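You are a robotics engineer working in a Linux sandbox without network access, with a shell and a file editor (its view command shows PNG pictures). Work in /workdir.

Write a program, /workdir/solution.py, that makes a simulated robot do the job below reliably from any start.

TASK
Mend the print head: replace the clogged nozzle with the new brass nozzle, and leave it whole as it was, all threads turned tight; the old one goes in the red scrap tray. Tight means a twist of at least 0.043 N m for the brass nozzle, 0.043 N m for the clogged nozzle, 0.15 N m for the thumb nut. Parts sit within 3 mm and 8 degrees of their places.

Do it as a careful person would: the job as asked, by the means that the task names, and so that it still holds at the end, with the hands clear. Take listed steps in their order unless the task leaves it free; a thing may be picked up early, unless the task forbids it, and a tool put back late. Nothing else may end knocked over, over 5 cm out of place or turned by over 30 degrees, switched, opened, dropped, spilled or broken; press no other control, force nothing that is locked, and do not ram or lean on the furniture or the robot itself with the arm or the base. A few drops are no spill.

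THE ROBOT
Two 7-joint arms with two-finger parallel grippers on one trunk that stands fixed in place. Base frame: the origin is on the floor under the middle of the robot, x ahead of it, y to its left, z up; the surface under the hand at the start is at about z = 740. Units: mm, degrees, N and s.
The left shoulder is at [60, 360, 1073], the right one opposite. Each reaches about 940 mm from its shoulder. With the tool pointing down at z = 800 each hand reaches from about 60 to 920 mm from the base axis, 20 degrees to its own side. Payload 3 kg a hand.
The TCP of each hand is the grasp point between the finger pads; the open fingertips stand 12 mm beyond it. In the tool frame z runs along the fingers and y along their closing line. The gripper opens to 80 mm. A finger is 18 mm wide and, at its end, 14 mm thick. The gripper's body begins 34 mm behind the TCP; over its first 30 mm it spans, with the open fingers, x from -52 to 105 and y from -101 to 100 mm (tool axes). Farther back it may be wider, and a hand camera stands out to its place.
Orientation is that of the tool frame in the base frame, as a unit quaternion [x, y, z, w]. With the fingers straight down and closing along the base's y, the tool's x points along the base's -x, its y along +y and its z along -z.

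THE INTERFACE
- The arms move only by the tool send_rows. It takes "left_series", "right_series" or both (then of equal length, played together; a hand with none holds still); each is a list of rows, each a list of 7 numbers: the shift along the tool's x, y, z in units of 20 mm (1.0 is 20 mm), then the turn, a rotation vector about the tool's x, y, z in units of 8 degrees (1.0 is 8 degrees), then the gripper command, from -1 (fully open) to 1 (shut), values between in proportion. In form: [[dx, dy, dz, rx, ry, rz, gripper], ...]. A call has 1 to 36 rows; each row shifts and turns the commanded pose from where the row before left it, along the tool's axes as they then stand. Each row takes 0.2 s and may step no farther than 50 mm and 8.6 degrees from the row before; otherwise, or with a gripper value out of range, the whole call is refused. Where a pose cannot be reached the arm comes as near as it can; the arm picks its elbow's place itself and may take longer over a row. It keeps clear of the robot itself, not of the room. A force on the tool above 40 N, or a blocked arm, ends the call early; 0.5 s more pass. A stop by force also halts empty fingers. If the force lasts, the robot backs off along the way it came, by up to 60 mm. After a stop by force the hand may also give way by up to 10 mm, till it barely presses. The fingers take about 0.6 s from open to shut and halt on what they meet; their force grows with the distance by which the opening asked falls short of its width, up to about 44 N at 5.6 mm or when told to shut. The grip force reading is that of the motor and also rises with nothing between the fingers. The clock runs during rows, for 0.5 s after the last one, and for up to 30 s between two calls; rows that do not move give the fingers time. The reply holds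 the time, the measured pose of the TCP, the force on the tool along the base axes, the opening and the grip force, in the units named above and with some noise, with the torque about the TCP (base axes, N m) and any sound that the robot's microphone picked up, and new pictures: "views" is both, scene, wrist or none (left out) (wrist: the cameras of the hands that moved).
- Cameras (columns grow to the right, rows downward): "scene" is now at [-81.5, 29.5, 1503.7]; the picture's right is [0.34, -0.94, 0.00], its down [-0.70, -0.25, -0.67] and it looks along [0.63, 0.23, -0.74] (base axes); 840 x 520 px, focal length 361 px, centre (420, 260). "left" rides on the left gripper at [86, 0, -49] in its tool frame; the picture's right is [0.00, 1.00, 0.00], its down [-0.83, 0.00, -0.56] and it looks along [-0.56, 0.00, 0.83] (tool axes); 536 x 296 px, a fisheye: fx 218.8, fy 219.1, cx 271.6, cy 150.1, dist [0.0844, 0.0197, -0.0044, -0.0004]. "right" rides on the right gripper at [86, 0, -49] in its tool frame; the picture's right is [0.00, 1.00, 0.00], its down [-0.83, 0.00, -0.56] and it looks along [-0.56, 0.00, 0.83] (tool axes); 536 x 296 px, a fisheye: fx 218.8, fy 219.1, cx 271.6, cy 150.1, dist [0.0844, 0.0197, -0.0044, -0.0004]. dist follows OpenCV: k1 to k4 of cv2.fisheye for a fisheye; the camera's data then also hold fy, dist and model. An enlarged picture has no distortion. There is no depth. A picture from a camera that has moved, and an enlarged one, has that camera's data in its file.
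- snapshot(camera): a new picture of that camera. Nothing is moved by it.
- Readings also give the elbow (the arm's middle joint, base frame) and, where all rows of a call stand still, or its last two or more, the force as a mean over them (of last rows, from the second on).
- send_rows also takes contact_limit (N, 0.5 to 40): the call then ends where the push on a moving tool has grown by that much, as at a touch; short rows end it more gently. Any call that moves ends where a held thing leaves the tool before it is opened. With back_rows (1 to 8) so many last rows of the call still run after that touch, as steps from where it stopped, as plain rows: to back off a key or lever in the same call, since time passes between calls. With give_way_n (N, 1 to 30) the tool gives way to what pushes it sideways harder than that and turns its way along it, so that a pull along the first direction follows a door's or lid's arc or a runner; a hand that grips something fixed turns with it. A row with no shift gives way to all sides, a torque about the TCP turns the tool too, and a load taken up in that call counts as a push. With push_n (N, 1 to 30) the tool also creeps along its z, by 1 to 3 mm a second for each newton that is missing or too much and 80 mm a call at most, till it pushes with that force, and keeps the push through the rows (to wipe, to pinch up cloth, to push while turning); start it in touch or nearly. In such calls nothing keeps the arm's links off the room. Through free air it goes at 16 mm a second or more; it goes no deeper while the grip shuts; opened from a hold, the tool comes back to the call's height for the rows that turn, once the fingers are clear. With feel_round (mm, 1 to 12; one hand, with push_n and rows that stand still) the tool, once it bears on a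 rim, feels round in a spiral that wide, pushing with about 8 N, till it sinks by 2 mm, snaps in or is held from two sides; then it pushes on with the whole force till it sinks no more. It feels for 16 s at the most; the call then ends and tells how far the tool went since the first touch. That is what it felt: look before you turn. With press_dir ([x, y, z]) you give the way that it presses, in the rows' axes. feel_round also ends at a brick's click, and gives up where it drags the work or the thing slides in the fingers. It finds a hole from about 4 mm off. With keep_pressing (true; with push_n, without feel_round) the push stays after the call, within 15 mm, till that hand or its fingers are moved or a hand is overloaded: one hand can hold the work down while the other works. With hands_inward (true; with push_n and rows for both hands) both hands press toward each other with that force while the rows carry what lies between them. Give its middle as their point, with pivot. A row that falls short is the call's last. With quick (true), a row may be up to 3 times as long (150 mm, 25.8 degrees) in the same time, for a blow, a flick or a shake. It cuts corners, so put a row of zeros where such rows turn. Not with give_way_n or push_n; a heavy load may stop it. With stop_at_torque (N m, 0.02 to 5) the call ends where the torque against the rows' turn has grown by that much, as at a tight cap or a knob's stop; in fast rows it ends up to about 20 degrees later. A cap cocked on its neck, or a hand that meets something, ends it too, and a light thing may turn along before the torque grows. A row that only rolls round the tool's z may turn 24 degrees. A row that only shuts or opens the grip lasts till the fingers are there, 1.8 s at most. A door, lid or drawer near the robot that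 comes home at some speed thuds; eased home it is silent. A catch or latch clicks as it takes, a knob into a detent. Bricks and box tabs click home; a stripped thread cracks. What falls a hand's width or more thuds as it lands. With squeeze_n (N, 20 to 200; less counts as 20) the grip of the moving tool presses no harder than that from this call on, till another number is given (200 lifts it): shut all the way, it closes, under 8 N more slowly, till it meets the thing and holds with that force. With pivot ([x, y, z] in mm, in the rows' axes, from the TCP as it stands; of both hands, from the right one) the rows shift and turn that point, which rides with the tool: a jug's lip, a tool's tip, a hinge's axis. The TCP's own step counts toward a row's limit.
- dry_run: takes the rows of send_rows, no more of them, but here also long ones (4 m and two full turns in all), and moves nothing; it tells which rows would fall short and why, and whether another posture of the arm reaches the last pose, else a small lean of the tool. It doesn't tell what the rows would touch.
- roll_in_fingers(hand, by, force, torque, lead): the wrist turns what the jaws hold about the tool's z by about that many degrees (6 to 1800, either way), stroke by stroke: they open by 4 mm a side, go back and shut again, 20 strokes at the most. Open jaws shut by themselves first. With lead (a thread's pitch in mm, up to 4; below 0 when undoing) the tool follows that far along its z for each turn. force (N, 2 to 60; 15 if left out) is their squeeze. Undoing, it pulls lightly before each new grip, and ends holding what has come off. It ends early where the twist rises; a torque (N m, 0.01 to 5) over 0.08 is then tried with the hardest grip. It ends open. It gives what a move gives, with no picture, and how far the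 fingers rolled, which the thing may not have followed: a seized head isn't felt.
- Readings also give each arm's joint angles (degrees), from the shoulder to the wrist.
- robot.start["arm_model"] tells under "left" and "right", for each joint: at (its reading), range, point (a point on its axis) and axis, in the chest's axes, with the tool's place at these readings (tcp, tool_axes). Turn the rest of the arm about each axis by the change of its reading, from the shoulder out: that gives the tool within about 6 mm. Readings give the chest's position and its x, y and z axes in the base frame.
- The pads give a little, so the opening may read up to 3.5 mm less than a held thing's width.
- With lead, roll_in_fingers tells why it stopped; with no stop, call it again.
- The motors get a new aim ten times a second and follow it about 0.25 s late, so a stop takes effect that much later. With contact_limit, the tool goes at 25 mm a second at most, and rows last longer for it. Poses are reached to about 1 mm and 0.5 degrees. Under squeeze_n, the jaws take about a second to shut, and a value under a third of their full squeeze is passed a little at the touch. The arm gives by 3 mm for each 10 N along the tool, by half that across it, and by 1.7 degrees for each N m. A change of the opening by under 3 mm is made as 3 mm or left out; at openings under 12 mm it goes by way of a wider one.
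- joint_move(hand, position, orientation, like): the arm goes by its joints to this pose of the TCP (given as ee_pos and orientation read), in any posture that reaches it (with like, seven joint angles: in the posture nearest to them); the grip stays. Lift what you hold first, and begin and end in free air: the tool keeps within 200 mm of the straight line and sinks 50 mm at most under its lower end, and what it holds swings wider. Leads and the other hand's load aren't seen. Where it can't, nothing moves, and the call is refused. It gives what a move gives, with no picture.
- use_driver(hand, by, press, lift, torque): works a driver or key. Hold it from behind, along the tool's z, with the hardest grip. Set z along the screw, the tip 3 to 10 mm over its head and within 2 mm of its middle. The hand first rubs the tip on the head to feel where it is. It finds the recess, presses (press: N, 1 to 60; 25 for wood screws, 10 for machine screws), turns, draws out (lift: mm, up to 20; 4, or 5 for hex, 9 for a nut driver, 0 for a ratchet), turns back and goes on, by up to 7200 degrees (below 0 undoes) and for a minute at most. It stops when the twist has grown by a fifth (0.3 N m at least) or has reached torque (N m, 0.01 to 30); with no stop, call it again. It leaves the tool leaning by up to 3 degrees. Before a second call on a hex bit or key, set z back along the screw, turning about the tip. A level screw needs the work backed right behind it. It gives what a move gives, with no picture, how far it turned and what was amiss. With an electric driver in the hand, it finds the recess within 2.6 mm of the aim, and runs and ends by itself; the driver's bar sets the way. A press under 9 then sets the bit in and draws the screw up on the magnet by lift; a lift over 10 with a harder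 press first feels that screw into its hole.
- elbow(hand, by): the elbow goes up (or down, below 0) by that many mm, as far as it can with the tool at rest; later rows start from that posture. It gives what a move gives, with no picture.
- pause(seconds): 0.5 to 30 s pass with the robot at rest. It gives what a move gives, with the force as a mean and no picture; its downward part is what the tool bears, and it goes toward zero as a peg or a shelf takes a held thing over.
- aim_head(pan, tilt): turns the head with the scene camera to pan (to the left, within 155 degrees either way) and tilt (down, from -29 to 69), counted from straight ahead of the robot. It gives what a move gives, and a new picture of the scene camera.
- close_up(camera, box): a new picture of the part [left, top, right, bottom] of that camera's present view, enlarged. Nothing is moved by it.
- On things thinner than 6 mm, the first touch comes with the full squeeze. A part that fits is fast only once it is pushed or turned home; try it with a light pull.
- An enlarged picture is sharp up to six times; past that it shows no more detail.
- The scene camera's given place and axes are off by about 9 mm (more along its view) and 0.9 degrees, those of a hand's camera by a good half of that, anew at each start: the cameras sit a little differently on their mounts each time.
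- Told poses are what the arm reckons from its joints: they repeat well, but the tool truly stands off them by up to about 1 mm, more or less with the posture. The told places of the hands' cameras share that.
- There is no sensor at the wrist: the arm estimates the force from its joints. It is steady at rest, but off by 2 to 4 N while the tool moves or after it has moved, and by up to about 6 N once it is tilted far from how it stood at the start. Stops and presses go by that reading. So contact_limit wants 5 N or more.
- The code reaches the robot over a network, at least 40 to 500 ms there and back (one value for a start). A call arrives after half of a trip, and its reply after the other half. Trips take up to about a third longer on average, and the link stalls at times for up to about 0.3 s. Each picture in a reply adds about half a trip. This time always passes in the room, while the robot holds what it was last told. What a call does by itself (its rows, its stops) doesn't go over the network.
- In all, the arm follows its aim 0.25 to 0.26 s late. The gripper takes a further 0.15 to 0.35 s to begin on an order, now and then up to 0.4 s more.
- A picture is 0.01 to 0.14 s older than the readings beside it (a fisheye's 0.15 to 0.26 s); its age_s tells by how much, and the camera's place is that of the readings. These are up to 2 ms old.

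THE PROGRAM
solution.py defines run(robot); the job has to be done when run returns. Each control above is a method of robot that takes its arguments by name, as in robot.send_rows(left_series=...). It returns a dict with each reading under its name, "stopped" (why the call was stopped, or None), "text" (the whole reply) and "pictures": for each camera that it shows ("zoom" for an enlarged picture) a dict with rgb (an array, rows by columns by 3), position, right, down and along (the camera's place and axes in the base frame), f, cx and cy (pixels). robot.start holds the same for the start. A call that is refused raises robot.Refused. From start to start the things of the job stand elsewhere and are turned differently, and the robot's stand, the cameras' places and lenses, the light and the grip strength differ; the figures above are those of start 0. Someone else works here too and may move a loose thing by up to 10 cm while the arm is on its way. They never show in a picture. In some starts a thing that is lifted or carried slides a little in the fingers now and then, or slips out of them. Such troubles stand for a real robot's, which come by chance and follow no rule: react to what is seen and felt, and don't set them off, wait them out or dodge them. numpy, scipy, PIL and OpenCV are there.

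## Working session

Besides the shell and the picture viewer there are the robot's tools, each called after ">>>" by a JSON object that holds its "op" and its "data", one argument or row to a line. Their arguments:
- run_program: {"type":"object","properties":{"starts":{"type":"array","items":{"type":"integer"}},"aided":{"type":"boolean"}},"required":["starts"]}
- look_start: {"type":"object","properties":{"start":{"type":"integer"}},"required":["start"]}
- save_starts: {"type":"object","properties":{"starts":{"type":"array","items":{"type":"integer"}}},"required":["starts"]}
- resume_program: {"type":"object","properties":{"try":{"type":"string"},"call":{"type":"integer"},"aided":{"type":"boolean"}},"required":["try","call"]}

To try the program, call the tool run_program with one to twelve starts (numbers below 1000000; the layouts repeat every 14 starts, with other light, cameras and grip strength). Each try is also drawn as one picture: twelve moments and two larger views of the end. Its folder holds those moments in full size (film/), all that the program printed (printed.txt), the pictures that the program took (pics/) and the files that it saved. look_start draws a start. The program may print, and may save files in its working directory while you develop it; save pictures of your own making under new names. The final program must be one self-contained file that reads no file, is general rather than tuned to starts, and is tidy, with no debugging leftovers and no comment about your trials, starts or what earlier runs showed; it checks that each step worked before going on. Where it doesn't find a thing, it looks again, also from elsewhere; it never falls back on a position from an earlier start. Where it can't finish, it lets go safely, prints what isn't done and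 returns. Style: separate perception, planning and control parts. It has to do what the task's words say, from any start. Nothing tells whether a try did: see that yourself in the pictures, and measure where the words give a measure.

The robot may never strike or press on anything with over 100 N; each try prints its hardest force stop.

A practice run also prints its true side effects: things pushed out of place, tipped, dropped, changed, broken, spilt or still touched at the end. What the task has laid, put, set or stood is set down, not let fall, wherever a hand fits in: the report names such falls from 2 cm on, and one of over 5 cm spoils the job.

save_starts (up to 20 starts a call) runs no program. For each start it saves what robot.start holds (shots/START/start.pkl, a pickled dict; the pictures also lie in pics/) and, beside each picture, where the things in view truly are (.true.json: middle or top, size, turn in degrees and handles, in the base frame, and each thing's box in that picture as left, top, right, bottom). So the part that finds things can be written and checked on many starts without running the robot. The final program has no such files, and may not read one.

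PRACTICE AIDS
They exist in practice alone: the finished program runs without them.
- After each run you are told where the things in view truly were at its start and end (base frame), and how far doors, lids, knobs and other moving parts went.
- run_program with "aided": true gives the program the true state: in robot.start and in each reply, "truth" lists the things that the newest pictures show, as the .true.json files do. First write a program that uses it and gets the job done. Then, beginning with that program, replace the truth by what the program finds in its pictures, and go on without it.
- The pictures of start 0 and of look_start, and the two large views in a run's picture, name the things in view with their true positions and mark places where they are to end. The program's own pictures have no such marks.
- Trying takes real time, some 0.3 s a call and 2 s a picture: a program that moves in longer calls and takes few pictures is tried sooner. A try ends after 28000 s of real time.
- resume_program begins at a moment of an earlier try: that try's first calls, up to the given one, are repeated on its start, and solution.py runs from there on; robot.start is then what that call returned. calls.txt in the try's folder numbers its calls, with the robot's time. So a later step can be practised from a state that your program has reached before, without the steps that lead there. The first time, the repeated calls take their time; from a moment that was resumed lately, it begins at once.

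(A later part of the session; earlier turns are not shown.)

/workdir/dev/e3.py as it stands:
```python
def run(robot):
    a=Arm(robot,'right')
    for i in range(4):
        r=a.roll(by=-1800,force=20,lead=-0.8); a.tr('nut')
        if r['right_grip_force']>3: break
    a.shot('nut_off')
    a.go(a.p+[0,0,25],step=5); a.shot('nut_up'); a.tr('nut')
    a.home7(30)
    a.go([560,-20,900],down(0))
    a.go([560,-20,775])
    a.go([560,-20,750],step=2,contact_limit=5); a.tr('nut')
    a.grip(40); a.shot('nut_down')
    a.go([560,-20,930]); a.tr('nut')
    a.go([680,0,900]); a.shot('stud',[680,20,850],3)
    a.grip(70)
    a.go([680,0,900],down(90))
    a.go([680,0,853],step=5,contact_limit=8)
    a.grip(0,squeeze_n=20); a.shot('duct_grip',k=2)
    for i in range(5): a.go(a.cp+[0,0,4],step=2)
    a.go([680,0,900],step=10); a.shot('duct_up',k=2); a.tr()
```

View /workdir/pics/m.png

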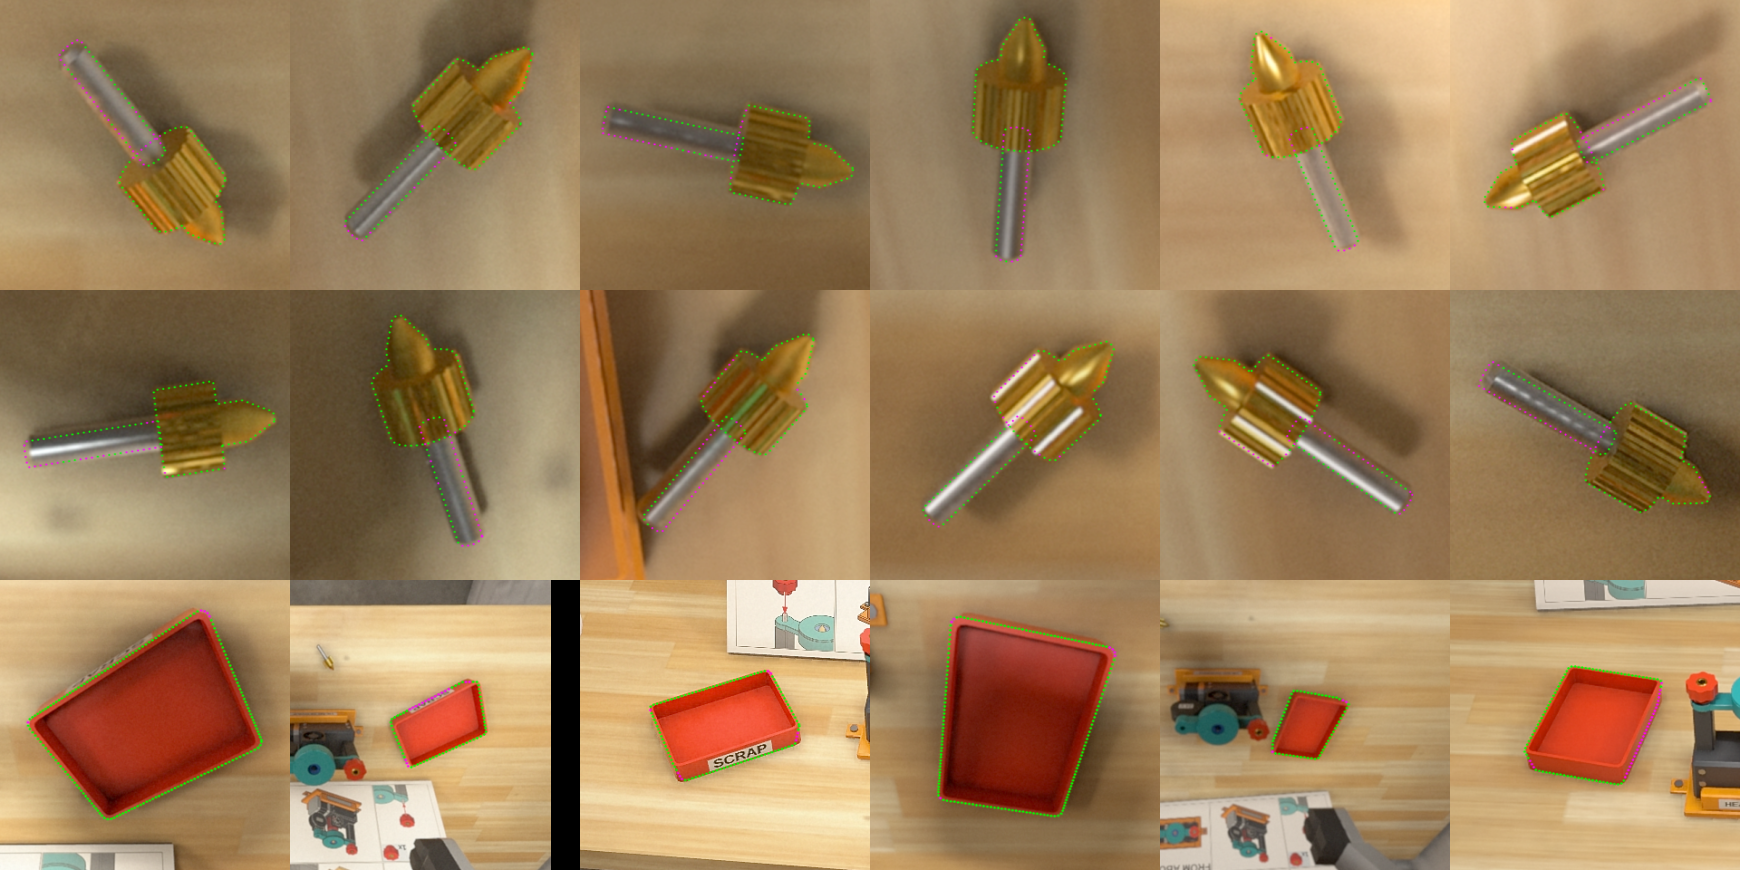

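```bash
cd /workdir; grep -h "grip(\|push_n\|contact_limit" dev/e3.py dev/e4.py dev/e7.py dev/e8.py dev/e9.py | cut -c1-220 | head -40; grep -h "^grip\|^jm\|REFUSED" runs/005_start6/printed.txt runs/006_start6/printed.txt runs/010_start6/printed.txt runs/012_start6/printed.txt | cut -c1-210; grep -h -A1 "^roll" runs/011_start6/printed.txt | head -4 | cut -c1-700; python3 -c "
import pickle
s=pickle.load(open('shots/0/start.pkl','rb')); print(s['arm_model']['left']); print([k for k in s]); print({k:v for k,v in s['pictures']['left'].items() if k!='rgb'})"
```

```text
    a.go([560,-20,750],step=2,contact_limit=5); a.tr('nut')
    a.grip(40); a.shot('nut_down')
    a.grip(70)
    a.go([680,0,853],step=5,contact_limit=8)
    a.grip(0,squeeze_n=20); a.shot('duct_grip',k=2)
    a.go([540,-130,745],step=2,contact_limit=5); a.tr('duct')
    a.grip(70)
    a.grip(40)
    a.go([680,0,850],step=5,contact_limit=8)
    a.grip(0,squeeze_n=20); a.shot('sock_grip',k=4)
    a.go([560,60,750],step=2,contact_limit=5); a.tr('sock')
    a.grip(40)
    a.grip(24)
    a.go([680,0,852],step=5,contact_limit=8); a.shot('noz1',k=5)
    a.go([630,145,755],step=2,contact_limit=5); a.tr('clog')
    a.grip(24); a.shot('tray1',k=3); a.tr('clog')
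    a.go(P+[0,0,15]); a.go(P-[0,0,5],step=1,contact_limit=5); a.go(a.p+[0,0,0.7]); a.shot('pick1',k=5)
    a.grip(0,squeeze_n=200); a.shot('pick2',k=5); a.tr('brass')
    a.go(P-[0,0,22],step=2,contact_limit=5); a.shot('ins1',k=4); a.tr('brass')
    a.grip(26); a.shot('ins2',k=4); a.tr('brass')
    a.grip(24)
    a.go([680,0,857.5],step=5,contact_limit=8); a.shot('a1',k=5)
    jm(a,[559,59,900],down(90)); a.grip(40)
    a.go([559,59,790]); a.go([559,59,761.5],step=5,contact_limit=8); a.grip(0,squeeze_n=20)
    a.go([680,0,845],step=2,contact_limit=6); a.tr('sock'); a.shot('a4',k=4)
    a.grip(40); a.go([680,0,900]); a.tr('sock'); a.grip(70)
    a.go([540,-130,900]); a.go([540,-130,780]); a.go([540,-130,756],step=5,contact_limit=8); a.grip(0,squeeze_n=20)
    a.go([680,0,848],step=2,contact_limit=6); a.tr('duct'); a.shot('a6',k=2.5)
    a.grip(70); a.go([680,0,900]); a.tr('duct'); a.grip(40)
    a.go([560,-21,900]); a.go([560,-21,790]); a.go([560,-21,762.5],step=5,contact_limit=8); a.grip(0,squeeze_n=20)
    a.go([680,48,862],step=1,contact_limit=5); a.tr('nut'); a.shot('a8',k=4)
    r=a.send([[0,0,0,0,0,0,a.g]]*6,push_n=n); a.sync(); print('press',n,a.p,r[a.side+'_contact_force'],r.get(a.side+'_mean force'),r.get('heard'),r['stopped'],r[a.side+'_gripper_width'],r['time'])
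    a.grip(40); a.go([680,0,900]); a.tr('sock'); a.grip(70)
    a.go([540,-130,900]); a.go([540,-130,780]); a.go([540,-130,756],step=5,contact_limit=8); a.grip(0,squeeze_n=200)
    a.go([680,0,848],step=2,contact_limit=6); a.tr('duct'); a.shot('a6',k=2.5)
    a.grip(70); a.go([680,0,900]); a.tr('duct'); a.grip(40)
    a.go([560,-21,900],down(0)); a.go([560,-21,790]); a.go([560,-21,762.5],step=5,contact_limit=8); a.grip(0,squeeze_n=20)
    a.go([680,48,862],step=1,contact_limit=5); a.tr('nut'); a.shot('a8',k=4)
grip 40 40.3 0.1 [560.7 -20.8 762.6] [1.5, -1.0, 0.7] 240.1
grip 70 70.2 0.0 [679.6  -0.4 899.7] [1.6, -2.0, 0.7] 244.9
grip 0 49.3 16.9 [680.3   0.5 852.8] [1.2, -0.5, 1.6] 252.4
grip 70 70.5 0.1 [ 540.8 -129.5  755.9] [0.6, -0.8, 1.3] 267.4
grip 40 39.4 0.2 [679.3   0.3 899.7] [0.3, -0.4, 0.3] 285.3
grip 0 22.0 17.5 [680.   -0.  849.8] [3.6, 0.0, 0.8] 289.8
grip 40 40.0 0.0 [558.9  59.4 761.3] [0.3, -0.7, 2.6] 305.9
grip 24 24.1 0.1 [680.5   0.9 900. ] [-0.2, -2.3, 1.5] 317.0
jm [680.   0. 930.] -> [680.   -0.4 929.6] [ 0.11  0.11 -0.11] q [27. 38.  4. 84. -3. 58. 32.] [28.0, 38.2, 2.7, 83.9, -2.0, 58.2, 31.1] dt 6.2 None w 11.9
REFUSED it found no way there; nothing moved [630, 145, 850] [  31.14   49.75    3.69   85.03 -102.66   -2.64  -83.9 ]
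jm [630. 145. 850.] -> [630.1 144.3 849.5] [ 0.08 -0.06 -0.09] q [  31.   50.    4.   85. -103.   -3.  -84.] [38.9, 50.5, -6.7, 82.6, -104.3, -7.8, -75.8] dt 8.6 None w 11.9
grip 24 23.8 0.1 [629.6 145.7 810.7] [0.2, -0.2, 0.7] 453.1
jm [ 608. -116.  850.] -> [ 608.2 -115.6  849.9] [ 0.16  0.03 -0.03] q [ 25.  26.  -0. 121. -16.  27.  60.] [26.4, 25.6, -1.9, 121.1, -14.5, 27.3, 59.4] dt 5.0 None w 23.8
grip 0 11.6 45.6 [ 606.6 -115.   755.3] [1.0, -1.2, 0.1] 467.4
jm [620.   0. 920.] -> [620.    0.  920.4] [ 0.06  0.07 -0.06] q [  41.   29.    3.  118. -117.   64.  -30.] [42.3, 29.3, 1.7, 117.7, -116.8, 63.1, -30.0] dt 5.4 None w 11.3
grip 26 26.4 0.1 [670.6   1.7 851.1] [1.4, 1.8, 3.5] 481.7
jm [680.   0. 920.] -> [679.9   0.3 919.9] [-0.11  0.11  0.11] q [27. 39.  4. 84. -3. 57. 32.] [26.0, 38.9, 5.3, 84.3, -3.8, 57.0, 32.3] dt 3.6 None w 26.4
grip 40 39.7 0.0 [680.1   0.4 850.1] [1.5, -0.6, 2.8] 651.0
grip 70 69.6 0.1 [679.9  -0.4 891. ] [1.4, -1.3, 0.4] 653.5
grip 0 49.0 45.0 [ 539.9 -130.6  752.8] [1.4, -0.6, 0.3] 660.5
grip 70 69.9 0.0 [679.8  -0.6 851. ] [0.8, 0.0, 1.0] 681.2
grip 40 40.0 0.0 [679.6   0.4 887.3] [1.9, -0.4, 0.2] 683.5
grip 0 24.6 17.6 [559.2 -20.9 752.8] [0.0, -0.5, 0.7] 691.5
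jm [680.  48. 900.] -> [679.9  48.1 899.7] [-0.02  0.11 -0.04] q [  28.   46.    8.   76.   -7.   59. -163.] [26.1, 45.9, 10.1, 75.8, -8.5, 58.9, -162.5] dt 5.4 None w 24.6
roll {'by': 1800, 'force': 15, 'lead': 0.8, 'torque': 0.06}
   | time: 560.4 | ee_pos: [680.1, 0.9, 857.0] | orientation: [0.718, 0.696, 0.001, -0.005] | contact_force: [2.0, -1.2, 1.4] | wrist_torque: [0.13, 0.21, -0.05] | gripper_width: 20.9 | grip_force: 0.2 | stops so far: 1, the hardest at 40 N | fingers rolled: 961.0 | strokes: 8
--
roll {'by': 1800, 'force': 15, 'lead': 0.8, 'torque': 0.06}
{'at': [5.06, -29.21, 5.14, 150.79, 2.97, 58.36, 8.05], 'range': [[-164.0, 164.0], [-99.0, 99.0], [-164.0, 164.0], [6.0, 174.0], [-164.0, 164.0], [-33.0, 179.0], [-209.0, 119.0]], 'point': [[60.0, 360.0, 0.0], [60.0, 360.0, 0.0], [-93.6, 373.6, 275.8], [-22.8, 359.9, 315.9], [343.1, 304.2, 184.6], [343.1, 304.2, 184.6], [430.3, 291.9, 77.6]], 'axis': [[0.0, 0.0, -1.0], [0.0881, 0.9961, 0.0], [0.4861, -0.043, -0.8729], [0.1657, 0.9852, 0.0437], [-0.843, 0.1185, 0.5246], [0.1389, 0.9903, -0.0004], [0.0001, 0.0004, 1.0]], 'slides': [False, False, False, False, False, False, False], 'tcp': [430.3, 291.9, -22.4], 'tool_axes': [[-1.0, -0.001, 0.0001], [-0.001, 1.0, -0.0004], [-0.0001, -0.0004, -1.0]]}
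['stopped', 'text', 'time', 'left_ee_pos', 'left_orientation', 'left_contact_force', 'left_wrist_torque', 'left_gripper_width', 'left_grip_force', 'left_joint angles', 'left_elbow', 'right_ee_pos', 'right_orientation', 'right_contact_force', 'right_wrist_torque', 'right_gripper_width', 'right_grip_force', 'right_joint angles', 'right_elbow', 'chest position', 'chest axes', 'head pan, tilt', 'pictures', 'arm_model']
{'position': array([ 344.4,  291.8, 1098.8]), 'right': array([-0.002 ,  1.    , -0.0014]), 'down': array([0.8263, 0.0025, 0.5633]), 'along': array([ 5.633e-01, -1.000e-04, -8.263e-01]), 'f': 218.8, 'cx': 271.6, 'cy': 150.1, 'fy': 219.1, 'dist': array([ 0.0844,  0.0197, -0.0044, -0.0004]), 'model': 'fisheye', 'age_s': 0.233}
```

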